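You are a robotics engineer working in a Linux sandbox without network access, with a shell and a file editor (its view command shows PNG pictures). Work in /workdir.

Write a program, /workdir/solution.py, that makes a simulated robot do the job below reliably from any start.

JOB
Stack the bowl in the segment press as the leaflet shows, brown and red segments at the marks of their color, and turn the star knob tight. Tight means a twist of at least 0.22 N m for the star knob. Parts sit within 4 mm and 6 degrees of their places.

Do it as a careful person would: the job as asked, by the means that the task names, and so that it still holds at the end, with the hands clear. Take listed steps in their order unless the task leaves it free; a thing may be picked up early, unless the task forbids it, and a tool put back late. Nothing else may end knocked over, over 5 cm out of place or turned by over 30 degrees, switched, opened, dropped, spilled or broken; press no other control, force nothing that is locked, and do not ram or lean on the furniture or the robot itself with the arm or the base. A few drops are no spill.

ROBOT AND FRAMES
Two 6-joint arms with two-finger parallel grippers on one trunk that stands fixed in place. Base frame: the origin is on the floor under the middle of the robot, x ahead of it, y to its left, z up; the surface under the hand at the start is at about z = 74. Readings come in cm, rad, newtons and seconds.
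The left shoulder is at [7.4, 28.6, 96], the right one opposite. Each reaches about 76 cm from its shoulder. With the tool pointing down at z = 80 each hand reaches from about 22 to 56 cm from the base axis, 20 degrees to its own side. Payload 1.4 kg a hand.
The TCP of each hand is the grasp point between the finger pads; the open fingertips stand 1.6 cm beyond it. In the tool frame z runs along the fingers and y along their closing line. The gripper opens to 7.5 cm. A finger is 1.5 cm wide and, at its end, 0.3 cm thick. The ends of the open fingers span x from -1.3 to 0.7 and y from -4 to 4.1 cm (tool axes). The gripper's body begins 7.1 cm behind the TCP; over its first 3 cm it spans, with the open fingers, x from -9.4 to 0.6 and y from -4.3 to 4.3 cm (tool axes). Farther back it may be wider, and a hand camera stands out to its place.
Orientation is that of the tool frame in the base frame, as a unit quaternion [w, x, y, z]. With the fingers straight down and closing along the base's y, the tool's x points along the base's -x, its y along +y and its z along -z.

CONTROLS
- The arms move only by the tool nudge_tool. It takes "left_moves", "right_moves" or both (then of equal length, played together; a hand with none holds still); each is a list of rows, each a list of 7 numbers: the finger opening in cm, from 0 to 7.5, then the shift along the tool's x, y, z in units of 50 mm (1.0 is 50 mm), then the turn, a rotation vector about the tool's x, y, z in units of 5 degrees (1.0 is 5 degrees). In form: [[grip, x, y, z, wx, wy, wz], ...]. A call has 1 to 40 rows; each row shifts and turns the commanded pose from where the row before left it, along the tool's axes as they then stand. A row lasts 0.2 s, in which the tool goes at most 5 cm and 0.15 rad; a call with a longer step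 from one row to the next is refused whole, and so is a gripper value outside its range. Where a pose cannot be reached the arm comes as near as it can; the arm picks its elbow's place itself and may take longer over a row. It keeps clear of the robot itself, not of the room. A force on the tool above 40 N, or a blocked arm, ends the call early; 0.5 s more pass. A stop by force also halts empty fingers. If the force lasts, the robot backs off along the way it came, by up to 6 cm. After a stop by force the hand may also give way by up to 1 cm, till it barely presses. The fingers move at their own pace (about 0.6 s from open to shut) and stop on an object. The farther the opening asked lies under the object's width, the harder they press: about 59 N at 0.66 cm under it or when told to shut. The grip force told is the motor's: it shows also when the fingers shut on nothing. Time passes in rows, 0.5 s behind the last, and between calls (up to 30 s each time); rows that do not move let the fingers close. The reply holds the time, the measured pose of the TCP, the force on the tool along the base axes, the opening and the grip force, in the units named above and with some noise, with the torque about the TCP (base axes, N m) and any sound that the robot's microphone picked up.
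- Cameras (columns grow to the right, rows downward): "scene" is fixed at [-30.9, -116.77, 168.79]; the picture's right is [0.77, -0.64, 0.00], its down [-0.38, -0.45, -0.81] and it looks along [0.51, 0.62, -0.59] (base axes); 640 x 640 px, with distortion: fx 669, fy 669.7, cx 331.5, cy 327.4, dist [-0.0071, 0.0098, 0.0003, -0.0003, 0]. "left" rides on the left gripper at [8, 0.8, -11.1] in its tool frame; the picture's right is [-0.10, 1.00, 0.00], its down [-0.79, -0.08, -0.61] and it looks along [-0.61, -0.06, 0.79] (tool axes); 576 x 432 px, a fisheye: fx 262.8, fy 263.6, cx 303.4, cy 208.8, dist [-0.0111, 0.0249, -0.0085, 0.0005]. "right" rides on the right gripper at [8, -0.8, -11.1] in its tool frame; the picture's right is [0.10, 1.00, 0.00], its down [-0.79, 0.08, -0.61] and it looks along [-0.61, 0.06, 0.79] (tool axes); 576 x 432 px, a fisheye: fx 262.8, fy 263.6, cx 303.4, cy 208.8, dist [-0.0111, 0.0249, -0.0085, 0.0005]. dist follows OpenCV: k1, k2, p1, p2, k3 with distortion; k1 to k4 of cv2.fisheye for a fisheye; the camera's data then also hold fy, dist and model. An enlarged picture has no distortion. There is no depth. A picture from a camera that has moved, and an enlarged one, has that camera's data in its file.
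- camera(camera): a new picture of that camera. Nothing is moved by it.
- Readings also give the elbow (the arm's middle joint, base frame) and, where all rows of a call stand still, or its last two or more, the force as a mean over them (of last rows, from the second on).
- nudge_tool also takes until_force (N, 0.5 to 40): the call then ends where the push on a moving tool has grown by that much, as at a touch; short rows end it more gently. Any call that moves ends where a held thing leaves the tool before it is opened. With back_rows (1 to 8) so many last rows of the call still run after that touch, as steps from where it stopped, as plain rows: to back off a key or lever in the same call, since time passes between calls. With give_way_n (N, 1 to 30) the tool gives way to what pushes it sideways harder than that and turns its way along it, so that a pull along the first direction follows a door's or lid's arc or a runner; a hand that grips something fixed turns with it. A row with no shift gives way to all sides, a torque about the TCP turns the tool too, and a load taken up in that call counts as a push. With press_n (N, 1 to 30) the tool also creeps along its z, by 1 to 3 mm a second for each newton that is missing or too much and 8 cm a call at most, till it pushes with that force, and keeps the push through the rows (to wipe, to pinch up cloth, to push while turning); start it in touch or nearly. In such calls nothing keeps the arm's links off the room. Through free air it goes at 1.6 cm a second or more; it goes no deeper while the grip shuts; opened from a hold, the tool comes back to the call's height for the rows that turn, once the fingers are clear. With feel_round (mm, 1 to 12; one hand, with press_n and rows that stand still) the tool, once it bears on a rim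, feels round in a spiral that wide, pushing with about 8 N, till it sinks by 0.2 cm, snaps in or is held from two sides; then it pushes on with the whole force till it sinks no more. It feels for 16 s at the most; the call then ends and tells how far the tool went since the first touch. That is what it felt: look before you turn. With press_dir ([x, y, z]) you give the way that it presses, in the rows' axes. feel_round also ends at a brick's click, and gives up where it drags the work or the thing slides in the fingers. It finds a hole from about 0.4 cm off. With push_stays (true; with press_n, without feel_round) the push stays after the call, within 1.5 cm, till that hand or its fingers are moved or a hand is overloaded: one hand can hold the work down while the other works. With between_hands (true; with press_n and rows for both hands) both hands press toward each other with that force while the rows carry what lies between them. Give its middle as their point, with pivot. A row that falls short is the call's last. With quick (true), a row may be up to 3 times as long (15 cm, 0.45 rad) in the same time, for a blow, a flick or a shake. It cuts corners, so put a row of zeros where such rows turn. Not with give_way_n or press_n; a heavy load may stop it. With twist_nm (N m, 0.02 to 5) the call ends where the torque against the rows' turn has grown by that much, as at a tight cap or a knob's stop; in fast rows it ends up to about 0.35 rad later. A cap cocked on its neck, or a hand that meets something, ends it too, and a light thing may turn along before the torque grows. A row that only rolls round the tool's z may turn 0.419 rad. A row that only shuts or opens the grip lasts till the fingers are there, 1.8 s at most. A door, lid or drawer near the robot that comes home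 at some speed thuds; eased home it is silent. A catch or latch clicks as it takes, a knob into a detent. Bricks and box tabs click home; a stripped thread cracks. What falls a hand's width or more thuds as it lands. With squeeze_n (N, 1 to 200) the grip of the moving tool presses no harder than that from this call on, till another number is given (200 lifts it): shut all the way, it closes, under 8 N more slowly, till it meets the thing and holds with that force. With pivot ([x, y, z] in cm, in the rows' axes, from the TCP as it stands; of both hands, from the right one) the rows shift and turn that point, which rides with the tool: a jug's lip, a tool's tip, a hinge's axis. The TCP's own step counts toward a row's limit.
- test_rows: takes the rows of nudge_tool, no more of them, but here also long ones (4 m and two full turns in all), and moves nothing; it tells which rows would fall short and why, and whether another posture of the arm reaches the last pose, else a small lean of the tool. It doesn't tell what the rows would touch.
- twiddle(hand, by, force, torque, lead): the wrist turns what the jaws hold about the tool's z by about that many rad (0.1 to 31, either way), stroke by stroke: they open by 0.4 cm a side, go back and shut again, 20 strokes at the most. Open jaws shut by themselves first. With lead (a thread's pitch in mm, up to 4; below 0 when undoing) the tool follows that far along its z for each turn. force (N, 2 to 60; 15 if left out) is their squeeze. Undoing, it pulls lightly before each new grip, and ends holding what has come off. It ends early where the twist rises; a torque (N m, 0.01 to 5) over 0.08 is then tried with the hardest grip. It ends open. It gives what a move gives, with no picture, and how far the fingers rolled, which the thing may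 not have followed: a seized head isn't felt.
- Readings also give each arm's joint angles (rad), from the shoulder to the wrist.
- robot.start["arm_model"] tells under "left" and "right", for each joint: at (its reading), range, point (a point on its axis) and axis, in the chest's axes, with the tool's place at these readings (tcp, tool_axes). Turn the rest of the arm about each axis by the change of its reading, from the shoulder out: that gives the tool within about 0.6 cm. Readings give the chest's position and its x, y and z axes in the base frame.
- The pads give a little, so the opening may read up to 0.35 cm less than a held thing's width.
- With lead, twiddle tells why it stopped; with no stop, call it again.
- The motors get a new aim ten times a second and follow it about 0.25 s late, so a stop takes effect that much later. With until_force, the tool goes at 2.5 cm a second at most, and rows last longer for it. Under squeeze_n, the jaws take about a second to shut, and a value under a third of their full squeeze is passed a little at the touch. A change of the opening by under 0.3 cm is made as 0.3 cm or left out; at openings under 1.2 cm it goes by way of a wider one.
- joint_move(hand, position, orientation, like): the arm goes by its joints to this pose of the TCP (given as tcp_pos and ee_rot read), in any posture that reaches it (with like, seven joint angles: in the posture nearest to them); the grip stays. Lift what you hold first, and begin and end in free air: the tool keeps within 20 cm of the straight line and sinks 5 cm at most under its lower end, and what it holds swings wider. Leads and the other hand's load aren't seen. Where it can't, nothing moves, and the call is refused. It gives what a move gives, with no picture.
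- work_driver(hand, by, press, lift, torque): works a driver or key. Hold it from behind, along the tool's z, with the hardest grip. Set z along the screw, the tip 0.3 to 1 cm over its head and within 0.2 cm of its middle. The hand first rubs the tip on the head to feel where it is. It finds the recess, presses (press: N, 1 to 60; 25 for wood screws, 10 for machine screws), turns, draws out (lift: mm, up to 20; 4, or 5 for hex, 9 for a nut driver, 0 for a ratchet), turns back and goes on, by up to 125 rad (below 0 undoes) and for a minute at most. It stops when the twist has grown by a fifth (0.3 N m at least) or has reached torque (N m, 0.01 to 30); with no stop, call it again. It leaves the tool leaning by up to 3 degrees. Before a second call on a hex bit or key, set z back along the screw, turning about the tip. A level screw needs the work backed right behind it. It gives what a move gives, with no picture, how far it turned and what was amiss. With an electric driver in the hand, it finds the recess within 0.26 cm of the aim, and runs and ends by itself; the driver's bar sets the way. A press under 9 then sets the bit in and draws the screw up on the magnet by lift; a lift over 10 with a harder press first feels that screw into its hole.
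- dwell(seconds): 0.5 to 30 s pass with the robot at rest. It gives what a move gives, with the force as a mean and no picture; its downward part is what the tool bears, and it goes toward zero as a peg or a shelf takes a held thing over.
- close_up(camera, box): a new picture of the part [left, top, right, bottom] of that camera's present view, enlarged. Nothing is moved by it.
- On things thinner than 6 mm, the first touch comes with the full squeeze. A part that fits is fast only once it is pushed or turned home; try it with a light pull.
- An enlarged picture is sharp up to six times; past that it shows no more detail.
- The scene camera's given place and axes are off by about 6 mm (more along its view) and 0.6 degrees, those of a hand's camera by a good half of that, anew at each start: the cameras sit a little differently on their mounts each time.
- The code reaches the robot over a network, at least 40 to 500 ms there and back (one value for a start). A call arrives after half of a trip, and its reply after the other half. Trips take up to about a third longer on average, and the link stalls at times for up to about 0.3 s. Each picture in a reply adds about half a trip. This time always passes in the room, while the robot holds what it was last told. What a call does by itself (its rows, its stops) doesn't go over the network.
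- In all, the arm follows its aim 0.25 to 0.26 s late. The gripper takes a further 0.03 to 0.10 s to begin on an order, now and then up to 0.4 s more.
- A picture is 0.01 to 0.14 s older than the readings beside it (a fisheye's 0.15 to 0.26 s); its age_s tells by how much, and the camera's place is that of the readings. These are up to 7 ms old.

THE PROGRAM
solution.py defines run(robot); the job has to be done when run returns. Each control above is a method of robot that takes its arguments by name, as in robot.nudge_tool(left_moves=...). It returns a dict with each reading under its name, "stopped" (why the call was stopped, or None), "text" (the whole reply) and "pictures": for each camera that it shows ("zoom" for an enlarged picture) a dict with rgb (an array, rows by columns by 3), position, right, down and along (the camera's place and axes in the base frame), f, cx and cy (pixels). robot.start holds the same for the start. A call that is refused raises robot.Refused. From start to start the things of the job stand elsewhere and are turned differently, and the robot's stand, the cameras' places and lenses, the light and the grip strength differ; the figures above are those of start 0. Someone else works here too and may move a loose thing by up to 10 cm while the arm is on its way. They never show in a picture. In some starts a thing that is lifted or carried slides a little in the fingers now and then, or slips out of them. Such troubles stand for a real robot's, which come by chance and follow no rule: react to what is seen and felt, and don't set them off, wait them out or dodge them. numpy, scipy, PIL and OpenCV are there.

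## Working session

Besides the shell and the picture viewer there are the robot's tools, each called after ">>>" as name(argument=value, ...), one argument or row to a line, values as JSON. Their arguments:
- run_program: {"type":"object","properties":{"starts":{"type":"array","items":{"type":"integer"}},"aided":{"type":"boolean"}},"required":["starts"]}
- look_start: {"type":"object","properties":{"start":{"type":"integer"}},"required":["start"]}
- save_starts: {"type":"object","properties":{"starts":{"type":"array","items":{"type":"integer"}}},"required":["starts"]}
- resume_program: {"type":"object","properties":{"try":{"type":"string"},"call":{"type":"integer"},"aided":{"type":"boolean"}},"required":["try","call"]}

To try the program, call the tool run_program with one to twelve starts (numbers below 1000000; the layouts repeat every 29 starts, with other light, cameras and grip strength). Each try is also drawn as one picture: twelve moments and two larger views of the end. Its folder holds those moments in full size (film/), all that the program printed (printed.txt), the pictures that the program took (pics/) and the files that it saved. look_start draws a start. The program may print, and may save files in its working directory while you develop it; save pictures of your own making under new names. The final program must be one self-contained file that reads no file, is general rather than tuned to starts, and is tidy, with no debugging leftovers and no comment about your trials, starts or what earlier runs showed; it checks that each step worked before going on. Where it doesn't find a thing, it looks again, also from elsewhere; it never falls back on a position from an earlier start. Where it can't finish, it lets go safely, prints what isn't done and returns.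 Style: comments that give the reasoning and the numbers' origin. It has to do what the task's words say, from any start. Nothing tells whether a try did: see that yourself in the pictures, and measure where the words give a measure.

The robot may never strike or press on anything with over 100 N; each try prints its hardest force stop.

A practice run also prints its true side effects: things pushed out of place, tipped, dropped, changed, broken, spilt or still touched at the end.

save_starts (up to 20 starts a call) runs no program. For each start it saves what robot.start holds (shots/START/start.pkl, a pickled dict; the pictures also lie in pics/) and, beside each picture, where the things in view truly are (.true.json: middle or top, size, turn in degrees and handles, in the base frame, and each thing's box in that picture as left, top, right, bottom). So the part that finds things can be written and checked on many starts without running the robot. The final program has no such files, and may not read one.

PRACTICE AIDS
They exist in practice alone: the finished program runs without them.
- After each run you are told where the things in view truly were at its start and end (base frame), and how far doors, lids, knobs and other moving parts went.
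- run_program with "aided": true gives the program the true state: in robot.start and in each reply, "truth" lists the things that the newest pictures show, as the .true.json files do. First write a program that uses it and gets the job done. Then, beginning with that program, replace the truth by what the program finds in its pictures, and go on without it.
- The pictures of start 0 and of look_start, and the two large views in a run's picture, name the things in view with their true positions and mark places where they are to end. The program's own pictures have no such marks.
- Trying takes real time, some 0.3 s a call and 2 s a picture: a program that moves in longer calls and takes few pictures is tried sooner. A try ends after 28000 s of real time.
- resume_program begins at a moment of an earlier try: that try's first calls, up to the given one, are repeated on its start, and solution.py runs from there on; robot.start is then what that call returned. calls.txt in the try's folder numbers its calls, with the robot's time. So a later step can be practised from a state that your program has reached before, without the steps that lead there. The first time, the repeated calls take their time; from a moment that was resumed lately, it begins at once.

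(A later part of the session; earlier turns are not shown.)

```bash
cd /workdir/dev/src; cat 50_arm.py 55_room.py
```

```text
# ---------------------------------------------------------------------------------------------
# One arm: where it truly is, how it is moved, and its camera.
# ---------------------------------------------------------------------------------------------
class Arm:
    """Joint angles come in three sorts: aim is commanded, read is told, joints is what they truly are.

    errors, which the Gauge finds, holds six joint offsets, a shift of the whole arm, and for each joint the
    share of its lag (aim less read) by which its link lags further, unseen by the motor.
    """

    def __init__(self, robot, side):
        self.robot, self.side = robot, side
        self.chain = Chain(robot.start, side)
        self.errors, self.learnt = np.zeros(15), np.zeros((2, 6))
        self.note(robot.start)
        self.aim, self.grip, self.interrupted = self.read.copy(), 7.5, None
        self.load = None  # the plan by which it holds a part
        self.lens = robot.start["pictures"][side]
        self.mount = inverse(self.read_pose) @ camera_pose(self.lens)
        self.foot = self.chain.points[0]
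        self.grey = np.full(3, 140.0)  # the board's colour as this camera sees it, once that is measured

    def note(self, reply):
        w, x, y, z = reply[self.side + "_ee_rot"]
        self.read_pose = pose(Rotation.from_quat([x, y, z, w]).as_matrix(), reply[self.side + "_tcp_pos"])
        # The TCP's pose is told more finely than the joint angles are, except with the arm stretched out.
        coarse, fine = np.array(reply[self.side + "_joint angles"])[JOINTS], self.chain.backward(self.read_pose)
        self.read = fine if np.abs(np.nan_to_num(fine) - coarse).max() < 0.004 else coarse
        self.opening, self.squeeze = reply[self.side + "_opening"], reply[self.side + "_gripper_force"]
        self.force = np.array(reply.get(self.side + "_mean force", reply[self.side + "_force"]))
        self.torque = np.array(reply[self.side + "_torque"])
        self.reply = reply

    def joints_at(self, read, aim):
        return read + self.errors[:6] - self.errors[9:] * (aim - read)

    @property
    def joints(self):
        return self.joints_at(self.read, self.aim)

    def tool_at(self, q):
        return shift(self.errors[6:9]) @ self.chain.forward(q)

    def joints_for(self, tools):
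        return self.chain.backward(shift(-self.errors[6:9]) @ tools)

    def leeway(self, q):
        return self.chain.leeway(q - self.errors[:6])

    def nearest(self, tool, q, leeway=0.08):
        """Joint angles near q that bring the TCP to a pose's place, leaning the tool where it has to."""
        offsets = self.errors[:6]
        low, high = self.chain.low + offsets + leeway, self.chain.high + offsets - leeway
        return self.chain.nearest(shift(-self.errors[6:9]) @ tool, q, low, high)

    @property
    def tool(self):
        return self.tool_at(self.joints)

    def camera_at(self, read, aim):
        return self.tool_at(self.joints_at(read, aim)) @ self.mount

    @property
    def camera(self):
        return self.tool @ self.mount

    def anchor(self, aim=None):
        """Make the commanded pose known: joint_move sets it outright, while rows only add to it."""
        aim = self.aim if aim is None else aim
        T = self.chain.forward(aim)
        x, y, z, w = Rotation.from_matrix(T[:3, :3]).as_quat().tolist()
        # Where that is refused, a stop has already made the measured pose the commanded one.
        with contextlib.suppress(self.robot.Refused):
            self.note(self.robot.joint_move(hand=self.side, position=T[:3, 3].tolist(), orientation=[w, x, y, z],
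                                            like=np.insert(aim, 2, 0).tolist()))
        self.aim = aim

    def rows(self, aims, pace):
        """Rows through a chain of aims, at pace times the longest step allowed, easing in and out."""
        aims = np.array([self.aim] + list(aims))
        lengths = [0.0]
        for a, b in zip(aims, aims[1:]):
            steps = np.array([self.chain.jacobian(a + t * (b - a)) @ (b - a) for t in (0, 0.33, 0.67, 1)])
            lengths.append(lengths[-1] + max(np.linalg.norm(steps[:, :3], axis=1).max() / 5,
                                             np.linalg.norm(steps[:, 3:], axis=1).max() / 0.15, 1e-6))
        whole = lengths[-1] / (0.93 * pace)
        weights = np.r_[0.5, np.ones(int(np.ceil(whole - 1.2))), 0.5, 0.2] if whole > 2 else np.ones(int(whole) + 1)
        rows, T = [], self.chain.forward(self.aim)
        for s in np.cumsum(weights) / weights.sum() * lengths[-1]:
            aim = np.array([np.interp(s, lengths, column) for column in aims.T])
            step = inverse(T) @ self.chain.forward(aim)
            rows.append((aim, np.r_[step[:3, 3] / 5, turn_vector(step[:3, :3]) / (5 * DEG)].tolist()))
            T = self.chain.forward(aim)
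        return rows

    def play(self, rows, **options):
        """Send rows in calls of 40 at the most. Returns why the arm was stopped, if it was."""
        for first in range(0, len(rows), 40):
            batch = rows[first:first + 40]
            moves = [[float(self.grip)] + row for _, row in batch]
            self.note(self.robot.nudge_tool(**{self.side + "_moves": moves}, **options))
            self.aim = batch[-1][0]
            short = np.abs(self.aim - self.read).max() > 0.17  # friction and a load leave half of that at most
            self.interrupted = self.reply["stopped"] or ("fell short" if short else None)
            if self.interrupted:
                self.anchor(self.read.copy())
                return self.interrupted
        return None

    def lag(self, q, way):
        """The lag that friction leaves after moving that way; the shoulder's grows with the arm's reach."""
        points = self.chain.joint_points(q)
        friction = np.array([7.5, max(0.8 * norm((points[5] - points[1])[:2]) - 4, 6), 18, 19, 16, 14])
        return (friction * way + [0, -4, -2.5, 0, 0, 0]) / 1000 + np.where(way > 0, *self.learnt)

    def aim_for(self, q, ways):
        return q - self.errors[:6] + (1 + self.errors[9:]) * self.lag(q, ways)

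    def follow(self, path, pace=0.7, still=2, free=True, **options):
        """Go through a list of true joint angles, leading each joint by its lag.

        After a move through free air, what the lags turned out to be is kept for the next small one.
        """
        aims, last, ways = [], self.joints, np.zeros(6)
        aim = np.clip(self.aim, self.aim_for(last, -np.ones(6)), self.aim_for(last, np.ones(6)))
        for q in path:
            moving = np.abs(q - last) > 0.0008
            ways = np.where(moving, np.sign(q - last), ways)
            aim = np.where(moving, self.aim_for(q, ways), aim)
            aims.append(np.clip(aim, self.chain.low + 0.003, self.chain.high - 0.003))
            last = np.where(moving, q, last)
        far = np.abs(last - self.joints).max() > 0.25
        stopped = self.play(self.rows(aims, pace) + [(aims[-1], [0.0] * 6)] * still, **options)
        if free and not stopped:
            surprise = self.aim - self.read - self.lag(last, ways)
            self.learnt += 0.7 * surprise * [ways > 0, ways < 0]
            self.learnt = np.clip(self.learnt * (0.4 if far else 1), -0.012, 0.012)
        return stopped

    def trace(self, tools, pace, **options):
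        """Move the tool through a list of poses, leaning it where one cannot be reached."""
        path = [self.joints]
        for T in tools:
            q = self.joints_for(T)
            path.append(q if self.leeway(q) > 0.01 else self.nearest(T, path[-1], 0.04))
        return self.follow(path[1:], pace, **options)

    def glide(self, goal, pace=0.35, **options):
        """Move the tool along a straight line."""
        step = gap(self.tool, goal)
        shares = np.linspace(0, 1, int(norm(step[:3]) / 2.5) + 2)[1:]
        return self.trace([nudged(self.tool, share * step) for share in shares], pace, **options)

    def correct(self, goal, weights=(1, 1, 0.4, 4, 4, 4), point=None, pace=0.3, free=True):
        """One small move toward a pose, judged at a point that rides with the tool. Each joint that moves
        misses by some mrad, the more so if it turns back, so few are moved. Returns whether any was."""
        q, lever = self.joints, np.eye(6)
        if point is not None:
            lever[:3, 3:] = np.cross(point - self.tool[:3, 3], np.eye(3))
        lever *= np.array(weights)[:, None]
        miss, J = lever @ gap(self.tool, goal), lever @ self.chain.jacobian(q)
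        options = []
        for chosen in np.ndindex((2,) * 6):
            step = np.linalg.lstsq(J * chosen, miss, rcond=1e-6)[0]
            turning = np.sign(step) != np.sign(self.aim - self.read)
            scatter = np.linalg.norm(J, axis=0) * chosen * np.where(turning, 0.0025, 0.0012)
            if not any(chosen) or self.leeway(q + step) > 0.01:
                options.append((norm(miss - J @ step) ** 2 + norm(scatter) ** 2, chosen, step))
        _, chosen, step = min(options, key=lambda option: option[0])
        if any(chosen):
            self.follow([q + step], pace, free=free)
        return any(chosen)

    def settle(self, goal, within, tries=3):
        for _ in range(tries):
            miss = gap(self.tool, goal)
            if norm(miss * [1, 1, 1, 4, 4, 4]) < within or not self.correct(goal, (1, 1, 1, 4, 4, 4)):
                break

    def set_grip(self, opening, **options):
        self.grip = opening
        return self.play([(self.aim, [0.0] * 6)], **options)

    def window(self, low, high):
        """An enlarged picture between two corners, given as slopes off the camera's axis."""
        f, centre, size = self.lens["f"], np.array([self.lens["cx"], self.lens["cy"]]), self.lens["rgb"].shape[1::-1]
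        # The enlargement spans the box's corners after undistorting, so the box is found by iteration.
        # The lens is close enough to an ideal fisheye for that.
        box = np.arctan([low, high])
        for _ in range(12):
            corners = np.array([[x, y] for x in box[:, 0] for y in box[:, 1]])
            angles = np.maximum(np.linalg.norm(corners, axis=1, keepdims=True), 1e-6)
            slopes = corners * np.tan(np.minimum(angles, 1.4)) / angles
            box = box + 0.7 * (np.arctan([low, high]) - np.arctan([slopes.min(0), slopes.max(0)]))
            box = np.clip(box, -centre / f, (size - centre) / f)
        reply = self.robot.close_up(camera=self.side, box=(centre + f * box).ravel().tolist())
        picture = reply["pictures"]["zoom"]
        view = View(picture["rgb"], picture["f"], [picture["cx"], picture["cy"]], self.camera, self.grey)
        view.blind = cv2.dilate(view.silhouette(hand(self.opening, self.side), self.tool, 9), np.ones((7, 7)))
        view.arm, view.readings = self, (self.read, self.aim)
        return view

    def look_round(self):
        """A wide picture of what lies under and round the fingers."""
        return self.window([-0.68, -1.0], [0.68, 0.36])

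    def look(self, points, least=0.2):
        """An enlarged picture of some points."""
        local = carry(inverse(self.camera), points)
        slopes = np.clip(local[:, :2] / np.maximum(local[:, 2:], 1), [-1.5, -1.05], [1.5, 0.4])
        middle, half = (slopes.min(0) + slopes.max(0)) / 2, max(np.ptp(slopes, axis=0).max(), least) / 2
        return self.window(middle - half, middle + half)

    def look_at(self, point, radius):
        return self.look([point + polar(radius, angle) for angle in POCKETS])

    def find_mount(self):
        """Find how the camera sits on the hand from the outline of the fingers, which must be empty."""
        view = self.window([-0.55, -0.55], [0.55, 0.55])
        view.pose, view.blind = self.mount, np.zeros_like(view.blind)
        shape, spread = finger_outline(self.opening), [0.5, 0.3, 0.5, 0.005, 0.005, 0.005]
        fit = max((fit_edges(view, shape, T, spread, 20, prior=np.eye(4))
                   for T in slide_onto_edges(view, shape, np.eye(4), 0.7)), key=lambda fit: fit.match)
        if fit.match > 0.7:
            self.mount = inverse(fit.pose) @ self.mount
        return fit.match > 0.7


class Gauge:
    """A Kalman filter over the errors of both arms and the press's x, y and yaw, fed with views of the press."""

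    def __init__(self, arms):
        # Offsets that add up to the stated 2 to 6 degrees; the first joint has by far the most play.
        mean = [0, 0, -0.015, -0.015, 0, 0, -0.6, 0, 0.3, 0.33, 0.04, 0.03, 0.08, 0.08, 0.1]
        spread = [0.015, 0.01, 0.015, 0.04, 0.035, 0.045, 1.2, 0.4, 0.3, 0.1, 0.03, 0.03, 0.06, 0.06, 0.06]
        self.arms, self.state = arms, np.r_[mean, mean, 0, 0, 0]
        self.covariance = np.diag(np.square(np.r_[spread, spread, 1, 1, 1]))
        for number, arm in enumerate(arms):
            arm.errors = self.state[15 * number:15 * number + 15]

    @property
    def press(self):
        return pose(turn(Z * self.state[32]), [self.state[30], self.state[31], BOARD])

    def forget_press(self, T):
        self.state[30:] = T[0, 3], T[1, 3], yaw_of(T)
        self.covariance[30:], self.covariance[:, 30:] = 0, 0
        self.covariance[30:, 30:] = np.diag([25, 25, 0.1])

    def slopes(self, arm, point):
        """How a pose that the arm's camera sees at a point moves with the state, and how far it strays besides."""
        lever, H, first = np.eye(6), np.zeros((6, 33)), 15 * self.arms.index(arm)
        lever[:3, 3:] = np.cross(point - arm.tool[:3, 3], np.eye(3))
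        J = lever @ arm.chain.jacobian(arm.joints)
        H[:, first:first + 15] = np.c_[J, np.eye(6)[:, :3], -J * (arm.aim - arm.read)]
        # What this model of an arm leaves unexplained is about 0.8 mm and 0.2 degrees at the tool.
        return H, lever @ np.diag([0.08 ** 2] * 3 + [0.0035 ** 2] * 3) @ lever.T

    def take(self, H, noise, miss, gate):
        """One step of the filter, unless the measurement is too unlikely. Returns whether it was taken."""
        weight = np.linalg.inv(H @ self.covariance @ H.T + noise)
        likely = miss @ weight @ miss < gate
        if likely:
            gain = self.covariance @ H.T @ weight
            self.state += gain @ miss
            self.covariance -= gain @ H @ self.covariance
        return likely

    def update(self, arm, view, fit):
        """Take in a fit of the press to a view that the arm has just taken; both move to the new camera pose."""
        seen = inverse(view.pose) @ fit.pose
        T = arm.camera @ seen
        H, noise = self.slopes(arm, T[:3, 3])
        H[[0, 1, 5], [30, 31, 32]] = -1
        noise += np.linalg.inv(fit.information + 1e-3 * np.eye(6))
        if not self.take(H, noise, gap(T, self.press), 60):  # it may have been moved
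            self.forget_press(T)
            self.take(H, noise, gap(T, self.press), 100)
        view.pose, fit.pose = arm.camera, arm.camera @ seen

    def level(self, arm, view, fit, height):
        """Take in that a part seen from close by has its middle at a known height. Its size tells that to 1.5 mm."""
        seen = inverse(view.pose) @ fit.pose
        T = arm.camera @ seen
        H, noise = self.slopes(arm, T[:3, 3])
        self.take(H[2:3], noise[2:3, 2:3] + 0.15 ** 2, np.array([height - T[2, 3]]), 16)
        view.pose, fit.pose = arm.camera, arm.camera @ seen
# ---------------------------------------------------------------------------------------------
# What stands where, and ways through it.
# ---------------------------------------------------------------------------------------------
FIXED = np.eye(4)
HOVER = 4.5  # from this much higher, the hand's camera sees a part past the fingertips
TABLE_TOP = Solids([box(-20, 130, -130, 130, TABLE - 10, TABLE)])
# The shelf that carries the arms, the mast behind it, and the two turrets.
TRUNK = Solids([box(-8, 16.3, -44, 44, 80, 92.3), box(-10, 1, -6, 6, 92, 180),
                *(prism_corners(regular(6.5, 8), 92, 103) + [6, y, 0] for y in (-30, 30))])
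# Until the table has been seen, the hands keep above the press's rod and before the leaflet.
UNSEEN = Solids([box(16, 130, -130, 130, TABLE, 92.5), box(60, 130, -130, 130, 92, 102)])
# Behind the board stand a tray and the leaflet, which leans back by 22 degrees.
BEHIND = Solids([[[x, y, z] for y in (-60, 60) for x, z in ((-0.3, 2.5), (8.5, 26), (40, 26), (40, 2.5))]])


class Thing:
    """A part and where it was last seen. One that sits in the press has a seat, its pose on the press."""

    def __init__(self, kind, T):
        self.kind, self.pose, self.seat = kind, T, None
        self.lost, self.hunted, self.failures = T is None, False, 0

    @property
    def body(self):
        return self.kind.solids, self.pose


class Room:
    def __init__(self, arms):
        self.arms, self.things, self.press, self.ground = arms, [], None, None

    def move_press(self, T):
        self.press = T
        for thing in self.things:
            if thing.seat is not None:
                thing.pose = T @ thing.seat

    def bodies(self, but=None):
        for arm in self.arms:
            if arm.load:
                arm.load.thing.pose = arm.tool @ inverse(arm.load.grip)
        return [(PRESS.solids, self.press)] + [t.body for t in self.things if t is not but and not t.lost]

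    def lift(self, thing):
        """How far a part is raised before it is carried off; one that may be round the rod has to clear it."""
        over_rod = BOARD + ROD_TOP + 1.2 - thing.pose[2, 3] + thing.kind.drop(thing.pose)
        return max(HOVER, over_rod) if norm((thing.pose - self.press)[:2, 3]) < 0.7 * thing.kind.radius else HOVER

    def obstacles(self, but=None):
        if self.ground is None:
            return [(TRUNK, FIXED), (UNSEEN, FIXED)]
        ground = self.ground
        # A part that lies behind the board shows that there is room for it.
        back = 0 if but is None else carry(inverse(ground.pose), but.pose[:3, 3])[0] + 3
        behind = ground.pose @ shift(X * max(ground.half[0], back))
        return [(ground.solids, ground.pose), *self.bodies(but), (TABLE_TOP, FIXED), (TRUNK, FIXED), (BEHIND, behind)]

    def clearance(self, arm, q, opening, obstacles, most, held=None, enough=-np.inf):
        """The least distance of the arm, and of what it holds, from the obstacles; it stops under enough."""
        tool, balls = arm.tool_at(q), arm.chain.balls(q) + arm.errors[6:9]
        movers = [(hand(opening, arm.side), tool)] + ([(held.thing.kind.solids, tool @ inverse(held.grip))] if held else [])
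        for solids, T in obstacles:
            if solids.radius > 9:
                most = min(most, solids.distance(carry(inverse(T), balls)).min() - 4.5)
            for mover in movers:
                most = apart((solids, T), mover, most)
            if most < enough:
                break
        return most

    def route(self, arm, goal):
        """A list of joint angles that ends with the goal, or None."""
        other, held = self.arms[1 - self.arms.index(arm)], arm.load
        opening = arm.opening if held else max(arm.opening, arm.grip)
        obstacles = self.obstacles(held and held.thing) + [(hand(other.opening, other.side), other.tool)]
        start, margin = arm.joints, 2.2  # the arm cuts corners by about 1 cm, and things are known to 1 cm
        ends = [(arm.tool_at(q)[:3, 3], self.clearance(arm, q, opening, obstacles, margin, held))
                for q in (start, goal)]

        def free(a, b):
            count = int(np.abs(b - a) @ [50, 50, 45, 25, 20, 13] / 2.5) + 2
            for t in sorted(np.linspace(0, 1, count), key=lambda t: (7.7 * t + 0.15) % 1):
                q = a + t * (b - a)
                place = arm.tool_at(q)[:3, 3]
                need = min(margin, *(least - 0.15 + 0.2 * norm(place - end) for end, least in ends))
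                if self.clearance(arm, q, opening, obstacles, margin, held, need) < need:
                    return False
            return True

        def raised(q, height):
            T = arm.tool_at(q)
            return q if T[2, 3] > height else arm.nearest(shift(Z * (height - T[2, 3])) @ T, q)

        if free(start, goal):
            return [goal]
        for height in (85, 88, 92, 96, 100, 105):
            up, down = raised(start, height), raised(goal, height)
            for way in ([up, goal], [down, goal], [up, down, goal]):
                if all(free(a, b) for a, b in zip([start] + way, way)):
                    return way
        # Otherwise a tree of short legs grows from each end until the two see each other.
        random, trees = np.random.default_rng(0), [[[start]], [[goal]]]
        for attempt in range(240):
            tree, opposite = trees[attempt % 2], trees[1 - attempt % 2]
            way = tree[random.integers(len(tree))]
            q = way[-1] + random.normal(size=6) * [0.2, 0.15, 0.2, 0.3, 0.2, 0.5] * random.uniform(0.3, 1.5)
            q = raised(q, arm.tool_at(way[-1])[2, 3])
            if arm.leeway(q) > 0.04 and free(way[-1], q):
                tree.append(way + [q])
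                nearest = min(opposite, key=lambda other_way: norm(other_way[-1] - q))
                if free(q, nearest[-1]):
                    first, second = (nearest, tree[-1]) if attempt % 2 else (tree[-1], nearest)
                    return first[1:] + second[::-1]
        return None

    def free_spots(self, thing, count=14):
        """Places on the board, spread out, at which a part can be put down."""
        ground, radius = self.ground, thing.kind.radius
        spots = carry(ground.pose, [[x, y, 0] for x in np.arange(-18, 18, 1.5) for y in np.arange(-42, 42, 1.5)])
        room = np.minimum(PRESS.solids.distance(carry(inverse(self.press), spots + Z)), 2 - ground.outside(spots))
        for solids, T in self.bodies(thing)[1:]:
            room = np.minimum(room, np.linalg.norm((spots - T[:3, 3])[:, :2], axis=1) - 0.9 * solids.radius)
        room -= radius
        reach = np.sort([np.linalg.norm((spots - arm.foot)[:, :2], axis=1) for arm in self.arms], 0)
        # Roomy places that both arms reach come first.
        merit = np.minimum(room, 4.5) - 0.1 * np.maximum(reach[1] - 45, 0) - 0.2 * np.maximum(reach[0] - 42, 0)
        merit[(room < 1.2) | (ground.outside(spots) > -0.6 * radius - 1.5)] = -np.inf
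        chosen = []
        while len(chosen) < count and merit.max() > -np.inf:
            chosen.append(spots[merit.argmax()])
            merit[np.linalg.norm(spots - chosen[-1], axis=1) < 6] = -np.inf
        return chosen
```

```bash
cd /workdir/dev/src; cat 60_plan.py 70_sight.py
```

```text
# ---------------------------------------------------------------------------------------------
# Planning grips. A part may have to be put down on its way, to be turned over or to change hands.
# ---------------------------------------------------------------------------------------------
ANGLES = 72  # directions from which the fingers come, round the closing line
CARRY_COST = 10


class Seat:
    """A place in the press. A part arrives at the height arrival over it, and is last aimed at the height gate."""

    def __init__(self, kind, bottom, radius=0.0, angle=0.0, rim=ROD_TOP):
        self.kind, self.thing = kind, None
        self.pose = spin(Z * angle) @ shift([radius, 0, bottom + kind.half])
        self.gate = rim - bottom + 0.35
        self.play = 0.15 if kind in RINGS else 0.05
        self.arrival = HOVER if radius else ROD_TOP - bottom + 1.6


@functools.lru_cache(maxsize=None)
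def grips_of(kind, pinch):
    """The tool's poses in the part's frame by way round and angle, and whether only the pads touch it there."""
    point, closing = np.array(pinch.point), np.array(pinch.closing)
    first = unit(np.cross(closing, np.cross(-Z if abs(closing[2]) < 0.9 else X, closing)))
    grips, fair = np.zeros((2, ANGLES, 4, 4)), np.zeros((2, ANGLES), bool)
    for side, angle in np.ndindex(2, ANGLES):
        y, z = closing * (1 - 2 * side), turn(closing * angle * 2 * np.pi / ANGLES) @ first
        grips[side, angle] = grip = pose(np.array([np.cross(y, z), y, z]).T, point + (pinch.depth - TIP) * z)
        fair[side, angle] = all(apart((hand(pinch.width + wider, "left"), grip), (kind.solids, FIXED), 1) > 0.05
                                for wider in (0.3, 1.8))
    return grips, fair


def skewed(pinch):
    """Pinches that meet the faces 13 degrees askew. They hold well enough to bring a part to a better place."""
    closing = np.array(pinch.closing)
    across = np.cross(closing, Z if abs(closing[2]) < 0.9 else X)
    return [pinch._replace(closing=tuple(turn(13 * DEG * axis) @ closing), width=pinch.width + 0.4, cost=pinch.cost + 6)
            for axis in (across, -across, np.cross(across, closing), np.cross(closing, across))]


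def approach(kind, T, tool):
    """The shift from a grip to where the fingers are clear of the part: upward, but along the pads."""
    way = unit(Z - tool[2, 1] * tool[:3, 1])
    top = (carry(T, kind.shape.corners) @ way).max()
    return way * max(HOVER, top - carry(tool, Z * TIP) @ way + 2.0)


def posture_costs(arms, tools, lift, floor):
    """What speaks against each tool pose, for each arm: lean, and joints near their ends there or a lift higher."""
    costs = np.full((len(arms), *tools.shape[:-2]), np.inf, np.float32)
    extremes = np.array([[-0.47, 0, TIP], [0.62, 0, TIP], [-9.4, 0, -5.5], [9.8, 0, -11], [8.2, 0, -9.3]])
    lowest = (tools[..., 2, :3] @ extremes.T).min(-1) + tools[..., 2, 3]
    fair = (tools[..., 2, 2] < -np.cos(63 * DEG)) & (lowest > floor + 0.1)
    low = tools[fair]
    lean = np.arccos(np.minimum(-low[:, 2, 2], 1))
    for arm, cost in zip(arms, costs):
        if len(low) and np.linalg.norm(low[:, :2, 3] - arm.foot[:2], axis=1).min() < 74:
            leeway = arm.leeway(arm.joints_for(np.array([low, shift(Z * lift) @ low]))).min(0)
            strain = 2.5 * (lean / (30 * DEG)) ** 2 + 4 * np.maximum(1 - leeway / 0.25, 0)
            cost[fair] = np.where(leeway > 0.06, strain, np.inf)
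    return costs


class Plan:
    """The first carry on the cheapest way of a thing to one of some seats; its cost is infinite if there is none.

    Places are where it lies, the seats, and rests on free spots. Postures are costed for all of them at once; the
    slower test for collisions is made only along the way that seems best, until a way passes.
    effort 0 allows one carry only, 1 detours, 2 also skewed pinches and less room round the fingers.
    held is the plan by which the thing has been picked up already; with aside, it has to be put down first.
    """

    def __init__(self, room, thing, seats, effort, held=None, aside=False):
        self.room, self.thing, self.seats, self.effort, kind = room, thing, seats, effort, thing.kind
        self.obstacles, self.first = room.obstacles(thing), 1 + len(seats)
        self.pinches = kind.pinches + [other for pinch in kind.pinches for other in skewed(pinch)
                                       if effort == 2 and pinch.cost < 10]
        if held:
            self.pinches.append(held.pinch._replace(point=tuple(carry(held.grip, Z * (TIP - held.pinch.depth))),
                                                    closing=tuple(held.grip[:3, 1])))
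        grips, fair = map(np.array, zip(*(grips_of(kind, pinch) for pinch in self.pinches)))
        self.grips = kind.symmetries @ grips[:, :, :, None]
        stands = [shift(spot) @ T for spot in room.free_spots(thing, 18 - 5 * effort)
                  for T in orientations(kind, False, kind.stands)[::1 + (kind.folds == 1)]] if effort else []
        self.places = np.array([thing.pose] + [room.press @ seat.pose for seat in seats] + stands)
        lifts = [room.lift(thing)] + [seat.arrival for seat in seats] + [HOVER] * len(stands)
        costs = np.stack([posture_costs(room.arms, T @ self.grips, lift, BOARD if number else TABLE)
                          for number, (T, lift) in enumerate(zip(self.places, lifts))], 1)
        fair[-1] |= bool(held)
        costs += np.where(fair, np.array([pinch.cost / 2 for pinch in self.pinches])[:, None, None], np.inf)[..., None]
        for end in (thing.pose, room.press):  # short carries are better
            costs[:, self.first:].T[...] += 0.02 * np.linalg.norm((self.places - end)[self.first:, :2, 3], axis=1)[:, None]
        costs[:, 1:self.first, len(kind.pinches):len(self.pinches) - bool(held and not aside)] = np.inf
        if kind is KNOB:  # it is turned in the grip in which it arrives
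            costs[:, 1:self.first, self.grips[..., 2, 2] > -0.995] = np.inf
        passed = set()
        if held:
            angle = int((grips[-1, 0, :, :3, 2] @ held.grip[:3, 2]).argmax())
            station = room.arms.index(held.arm), 0, len(self.pinches) - 1, 0, angle, 0
            costs[:, 0], costs[:, 1:self.first, -1, :, np.arange(ANGLES) != angle] = np.inf, np.inf
            costs[station] = 0
            passed.add(station)
        self.cost = np.inf
        self.choose(costs, passed)

    def choose(self, costs, passed):
        least = costs.min(-1)
        for _ in range(150):
            cost, stations = self.cheapest(least)
            stations = [(*station, int(costs[station].argmin())) for station in stations]
            doubtful = [station for station in stations if station not in passed]
            for arm, place, pinch, side, angle, symmetry in doubtful:
                # Neighbours of a grip that fails are likely to be tried next, so they are tested right away.
                for step in sorted(range(-4, 5), key=abs):
                    station = arm, place, pinch, side, (angle + step) % ANGLES, symmetry
                    if station not in passed and costs[station] < np.inf:
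                        if self.fits(station):
                            passed.add(station)
                            break
                        costs[station] = np.inf
                        least[station[:-1]] = costs[station[:-1]].min()
            if all(station in passed for station in stations):
                break
        if stations and all(station in passed for station in stations):
            pick, put = stations[:2]
            self.cost, self.arm, self.pinch = cost, self.room.arms[pick[0]], self.pinches[pick[2]]
            self.grip, self.seat = self.grips[pick[2:]], self.seat_at(put[1])
            self.tool = self.places[put[1]] @ self.grips[put[2:]]  # where the part is to be let go
            self.target = self.tool @ inverse(self.grip)

    def cheapest(self, least):
        """The least total cost, and the stations on that way: (arm, place, pinch, way round, angle)."""
        first, slack = self.first, self.thing.kind.slack * ANGLES // 360
        tilts = np.arange(-slack, slack + 1)
        puts = least.copy()
        for tilt in tilts:
            np.minimum(puts[:, first:], np.roll(least[:, first:], -tilt, -1) + 0.4 * abs(int(tilt)), puts[:, first:])
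        to_go = np.full(len(self.places), np.inf, np.float32)
        for _ in range(4 if len(self.places) > first else 1):
            to_go[0], to_go[1:first] = np.inf, 0
            onward = puts + to_go[:, None, None, None]
            totals = least + onward.min(1, keepdims=True)
            to_go = CARRY_COST + totals.min((0, 2, 3, 4))
        place, stations = 0, []
        while to_go[0] < np.inf and not 0 < place < first:
            arm, pinch, side, angle = map(int, np.unravel_index(totals[:, place].argmin(), totals[:, place].shape))
            stations.append((arm, place, pinch, side, angle))
            place = int(onward[arm, :, pinch, side, angle].argmin())
            if place >= first:
                angles = (angle + tilts) % ANGLES
                angle = int(angles[(least[arm, place, pinch, side, angles] + 0.4 * np.abs(tilts)).argmin()])
            stations.append((arm, place, pinch, side, angle))
        return float(to_go[0]), stations

    def seat_at(self, place):
        return self.seats[place - 1] if 0 < place < self.first else None

    def fits(self, station):
        arm, place, pinch = station[:3]
        return self.is_clear(self.room.arms[arm], self.places[place], self.grips[station[2:]],
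                             self.pinches[pinch].width, self.seat_at(place))

    def spare(self, seat=None):
        """How much wider than the part the fingers open, and how far they keep from other things."""
        return (0.7, 0.08) if seat or self.effort == 2 else (1.8, 0.27)

    def is_clear(self, arm, T, grip, width, seat=None):
        """Whether the open hand can come to a grip of the part at T, and leave it."""
        tool, (wider, margin) = T @ grip, self.spare(seat)
        away = Z * seat.arrival if seat else approach(self.thing.kind, T, tool)
        for share in np.linspace(0, 1, int(norm(away) / 2) + 1):
            q, need = arm.joints_for(shift(share * away) @ tool), margin + 0.02 * share * norm(away)
            if arm.leeway(q) < 0.04 or self.room.clearance(arm, q, width + wider, self.obstacles, 1, None, need) < need:
                return False
        return True
# ---------------------------------------------------------------------------------------------
# Keeping track of the press and the parts with the hands' cameras.
# ---------------------------------------------------------------------------------------------
DOWN = np.diag([-1.0, 1, -1])  # fingers straight down, camera toward the robot


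class Stuck(Exception):
    """The job cannot go on."""


class Lookout:
    def __init__(self, robot):
        self.arms = [Arm(robot, side) for side in ("left", "right")]
        self.room, self.gauge = Room(self.arms), Gauge(self.arms)
        self.random = np.random.default_rng(0)

    def overhead(self, arm, bearing):
        """Joint angles from which the camera sees a third of the table; bearing counts outward."""
        bearing *= np.sign(arm.foot[1])
        R = turn(Z * bearing) @ turn(-Y * 12 * DEG) @ DOWN
        return arm.joints_for(pose(R, arm.foot * [1, 1, 0] + polar(16, bearing, 113) - R @ arm.mount[:3, 3]))

    def travel(self, arm, goal, pace=0.7):
        """Go to joint angles by a clear way, with the other arm parked. Returns whether the arm got there."""
        other = self.arms[1 - self.arms.index(arm)]
        for mover, q in ((other, self.overhead(other, 55 * DEG)), (arm, goal)):
            if mover is arm or np.abs(mover.joints - q).max() > 0.2:
                way = self.room.route(mover, q)
                if way is None or mover.follow(way, pace):
                    return False
        return True

    def vantages(self, arm, point, distance):
        """Joint angles from which the camera sees a point from about that far, the best first."""
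        count, random = 3000, self.random
        toward = np.arctan2(*(point - arm.foot)[1::-1])
        sights = np.array([polar(np.sin(slant), way, -np.cos(slant)) for slant, way in zip(
            random.uniform(0, 62 * DEG, count), toward + random.normal(0, 0.6, count))])
        ranges = distance * random.uniform(0.85, 1.9, count)
        seen = arm.mount[:3, :3] @ unit([0, -0.5, 1])  # the point is to show well clear of the fingers
        tools = np.tile(np.eye(4), (count, 1, 1))
        for T, sight, roll, far in zip(tools, sights, random.uniform(-2, 2, count), ranges):
            R = turn(Z * (toward + roll)) @ DOWN
            T[:3, :3] = turn_onto(R @ seen, sight) @ R
            T[:3, 3] = point - far * sight - T[:3, :3] @ arm.mount[:3, 3]
        joints = arm.joints_for(tools)
        costs = 3 * np.abs(ranges / distance - 1) + 1.5 * (1 + sights[:, 2]) + 0.2 * np.abs(joints[:, 5])
        obstacles = self.room.obstacles(arm.load and arm.load.thing)
        for number in np.argsort(np.where(arm.leeway(joints) > 0.12, costs, np.inf)):
            if arm.leeway(joints[number]) > 0.12 and \
                    self.room.clearance(arm, joints[number], 3, obstacles, 3.5, arm.load, 3.5) >= 3.5:
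                yield joints[number]

    def visit(self, arm, point, distance, count):
        """Take the arm to several vantages that differ from each other, pausing at each."""
        visited = []
        for q in self.vantages(arm, point, distance):
            if all(norm((q - old) * [3, 2, 2, 1.5, 2, 1]) > 1.3 for old in visited) and self.travel(arm, q):
                visited.append(q)
                yield
                if len(visited) == count:
                    return

    def tiles(self, arm):
        """Six pictures that cover what the arm can see of the table, each with the readings it was taken at."""
        views = []
        for bearing in (45, 0, -45):
            if self.travel(arm, self.overhead(arm, bearing * DEG), pace=1):
                views += [arm.window([left, -1.0], [left + 1.2, 0.2]) for left in (-1.15, -0.05)]
        return views

    def prepare(self):
        """Raise the hands, find the press, calibrate both arms on it, and map the board."""
        room = self.room
        for arm in self.arms:
            arm.anchor()
            if arm.tool[2, 3] < 98:
                arm.glide(shift(Z * (98 - arm.tool[2, 3])) @ arm.tool, 0.5)
        views = []
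        for arm in self.arms:
            arm.set_grip(3.5)
            if self.travel(arm, self.overhead(arm, -20 * DEG)):
                for _ in range(3):
                    if arm.find_mount() or not self.travel(arm, arm.joints + [0.15, 0, 0, 0, 0, 0]):
                        break
            arm.grip = 0.0  # shut fingers hide the least
            views += self.tiles(arm)
        score, guess = guess_press(views, [42, 0], 55)
        if guess is None:
            raise Stuck("the press was not found")
        room.press = guess
        self.gauge.forget_press(guess)
        for arm in sorted(self.arms, key=lambda arm: norm(arm.foot - guess[:3, 3])):
            if not self.study_press(arm, 4):
                raise Stuck("the press was not recognised from close by")
        for view in views:
            view.pose = view.arm.camera_at(*view.readings)
        room.ground = Ground(views, room.press[:3, 3])
        for arm in self.arms:
            arm.grey[:] = room.ground.grey([view for view in views if view.arm is arm])
        room.ground.trim(views)
        for kind, count in STOCK.items():
            fits = discover(views, kind, room.bodies(), room.ground)[:count]
            room.things += [Thing(kind, fit.pose) for fit in fits]
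            room.things += [Thing(kind, None) for _ in range(count - len(fits))]

    def study_press(self, arm, count):
        """Look at the whole press from several sides. Returns whether it was seen."""
        room, seen = self.room, 0
        for _ in self.visit(arm, room.press[:3, 3] + 3 * Z, 33, count + 3):
            centre = room.press[:3, 3]
            view = arm.look([centre + offset for offset in (15 * X, -15 * X, 15 * Y, -15 * Y, 17 * Z)])
            fit = find_press(view, centre, 8, [(t.kind.solids, t.seat) for t in room.things if t.seat is not None])
            if fit.match > 0.5:
                self.gauge.update(arm, view, fit)
                room.move_press(self.gauge.press)
                seen += 1
            if seen == count:
                break
        return seen > 0

    def see_press(self, arm, view, held=None):
        """The press's pose in a picture taken close over it, or None."""
        room = self.room
        hiders = [t.body for t in room.things if not t.lost and t is not held] + ([held.body] if held else [])
        spread = [0.6, 0.6, 0.6, 0.012, 0.012, 0.03]
        fit = fit_edges(view, PRESS, room.press, spread, 12, hiders)
        if fit.match < 0.6:
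            others = [fit_edges(view, PRESS, T, spread, 12, hiders)
                      for T in slide_onto_edges(view, PRESS, room.press, 2, hiders)]
            fit = max([fit] + others, key=lambda fit: fit.match)
        if fit.match < 0.42 or fit.count < 100:
            return None
        self.gauge.update(arm, view, fit)
        room.move_press(self.gauge.press)
        return fit.pose

    def see_held(self, view, plan, doubt):
        """Take the grip from a picture. The pads square the part, but it may slide and turn between them.

        Close over the press, marks and shadows pass for the part's edges. So a new grip is believed only if it
        fits better by doubt than the known one does.
        """
        arm, kind = plan.arm, plan.thing.kind
        guess, R = arm.tool @ inverse(plan.grip), arm.tool[:3, :3]
        lever = guess[:3, 3] - carry(arm.tool, Z * (TIP - 0.6))
        mix = np.block([[R, np.cross(R.T, lever).T], [np.zeros((3, 3)), R]])
        square = 0.15 if plan.pinch.cost >= 6 else 0.04
        spread = mix @ np.diag(np.square([0.4, 0.15, 0.4, square, 0.2, square])) @ mix.T
        # The fingers hide only what lies behind them, and the part is partly before them.
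        fingers = [(Solids(finger_solids(arm.opening + 0.1)), arm.tool)]
        view.blind, blind = np.zeros_like(view.blind), view.blind
        best = kept = fit_edges(view, kind.shape, guess, [0.015] * 3 + [0.004] * 3, 3, fingers)
        if kept.match + doubt < 0.85:
            best = fit_edges(view, kind.shape, guess, spread, 12, fingers)
        if max(best.match, kept.match + doubt) < 0.65:
            tilted = [nudged(guess, mix @ [0, 0, 0, 0, angle, 0]) for angle in (-0.5, -0.25, 0, 0.25, 0.5)]
            starts = [T for start in tilted for T in slide_onto_edges(view, kind.shape, start, 1.2, fingers, 2)]
            others = [fit_edges(view, kind.shape, T, spread, 12, fingers) for T in starts]
            best = max([best] + others, key=lambda other: other.match + 0.04 * (other is best))
        view.blind = blind
        if best.match <= max(kept.match + doubt, 0.35):
            best, kept.pose = kept, guess
        plan.thing.pose = kind.like(best.pose, guess)
        plan.grip = inverse(plan.thing.pose) @ arm.tool
        return best

    def sits(self, arm, view, thing, seat):
        """How well a view shows a part in its seat, within the seat's own play of about 1 mm."""
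        kind, press = thing.kind, self.see_press(arm, view)
        press = self.room.press if press is None else press
        T, others = kind.like(press @ seat.pose, thing.pose), self.room.bodies(thing)
        spread = [0.08, 0.08, 0.03 + 0.1 * (seat.gate > 2.5 or kind in RINGS), 0.01, 0.01, 0.03]
        fit = fit_edges(view, kind.shape, T, spread, 6, others)
        miss = gap(fit.pose, kind.like(T, fit.pose))
        return fit, miss

    def see_knob(self, arm, thing):
        """Find how the knob is turned and how far it has gone down the rod. Returns whether it was seen."""
        view = arm.look_round()
        press = self.see_press(arm, view)
        press = self.room.press if press is None else press
        fit = max((fit_edges(view, KNOB.shape, press @ pose(turn(Z * yaw), Z * (ROD_TOP + up)),
                             [0.05, 0.05, 0.4, 0.02, 0.02, 0.3], 10)
                   for yaw in np.arange(0, 60, 15) * DEG for up in (0.3, 0.7, 1.2)), key=lambda fit: fit.match)
        if fit.match > 0.45:
            thing.seat = inverse(press) @ fit.pose
            thing.pose = self.room.press @ thing.seat
        return fit.match > 0.45

    def refit(self, view, thing, careful):
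        """Fit a resting thing near its last pose, and failing that in any pose."""
        kind, room, point = thing.kind, self.room, thing.pose[:3, 3]
        fit = search(view, kind, point, 1.8, room.bodies(thing), room.ground, [thing.pose])
        if fit.score < (0.75 if careful else 0.55):
            other = search(view, kind, point, 2.5, room.bodies(thing), room.ground)
            fit = other if other.score > fit.score + 0.03 else fit
        return fit

    def observe(self, arm, view, target=None, held=None):
        """Bring the loose things near the hand up to date, and find those that are not where they were."""
        room = self.room
        near = [t for t in room.things if t.seat is None and not t.lost and t is not held
                and norm(t.pose[:3, 3] - arm.tool[:3, 3]) < 14 + t.kind.radius]
        for thing in sorted(near, key=lambda t: t is not target):
            shape, hiders = thing.kind.shape, in_line(view, thing.pose[:3, 3], thing.kind.radius, room.bodies(thing))
            whole = len(shape.visible(carry(inverse(thing.pose), view.eye))[0])
            if thing is target or len(Outline(view, shape, thing.pose, hiders, 9999)) > 0.8 * whole:
                fit = self.refit(view, thing, thing is target)
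                thing.lost = fit.score < 0.45
                if thing is target and fit.score > 0.65 and room.ground.bears(thing.kind, fit.pose):
                    self.gauge.level(arm, view, fit, room.ground.level(fit.pose[:3, 3]) + thing.kind.drop(fit.pose))
                    room.move_press(self.gauge.press)
                if fit.score > 0.65 or (thing is target and not thing.lost):
                    thing.pose = thing.kind.like(fit.pose, thing.pose)
        self.recover([view])

    def recover(self, views, anywhere=False):
        """Give what the views show besides the known things to the lost ones."""
        for kind in STOCK:
            lost = [t for t in self.room.things if t.lost and t.kind is kind]
            if lost:
                for fit in discover(views, kind, self.room.bodies(), self.room.ground, 0.6, anywhere)[:len(lost)]:
                    thing = min(lost, key=lambda t: np.inf if t.pose is None else norm((t.pose - fit.pose)[:3, 3]))
                    thing.pose, thing.lost, thing.hunted = fit.pose, False, False
                    lost.remove(thing)

    def nearest_arm(self, point):
        arm = min(self.arms, key=lambda arm: norm(arm.foot - point))
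        arm.grip = 0.0  # shut fingers hide the least
        return arm

    def review(self, thing):
        """Look at a thing from close by."""
        arm = self.nearest_arm(thing.pose[:3, 3])
        for _ in self.visit(arm, thing.pose[:3, 3], 19, 1):
            self.observe(arm, arm.look_at(thing.pose[:3, 3], thing.kind.radius + 6), thing)

    def comb(self, thing, point, count):
        """Look for a lost thing round a point, from so many sides. Returns whether it was found."""
        arm = self.nearest_arm(point)
        for _ in self.visit(arm, point, 30, count):
            view = arm.look_at(point, 15)
            for anywhere in (False, norm(point - self.room.press[:3, 3]) < 22):
                self.recover([view], anywhere)
            if not thing.lost:
                return True
        return False

    def hunt(self, thing, thorough):
        """Look for a lost thing round its last place, then over the whole table: from high up, or piece by piece."""
        if thing.pose is not None and self.comb(thing, np.r_[thing.pose[:2, 3], BOARD], 3):
            return
        if thorough:
            spots = [[x, y, 0] for y in range(-42, 43, 21) for x in (-14, 10)]
            any(self.comb(thing, spot, 1) for spot in carry(self.room.ground.pose, spots))
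        for arm in self.arms:
            if thing.lost:
                arm.grip = 0.0
                views = self.tiles(arm)
                for anywhere in (False, True):
                    self.recover(views, anywhere)
```

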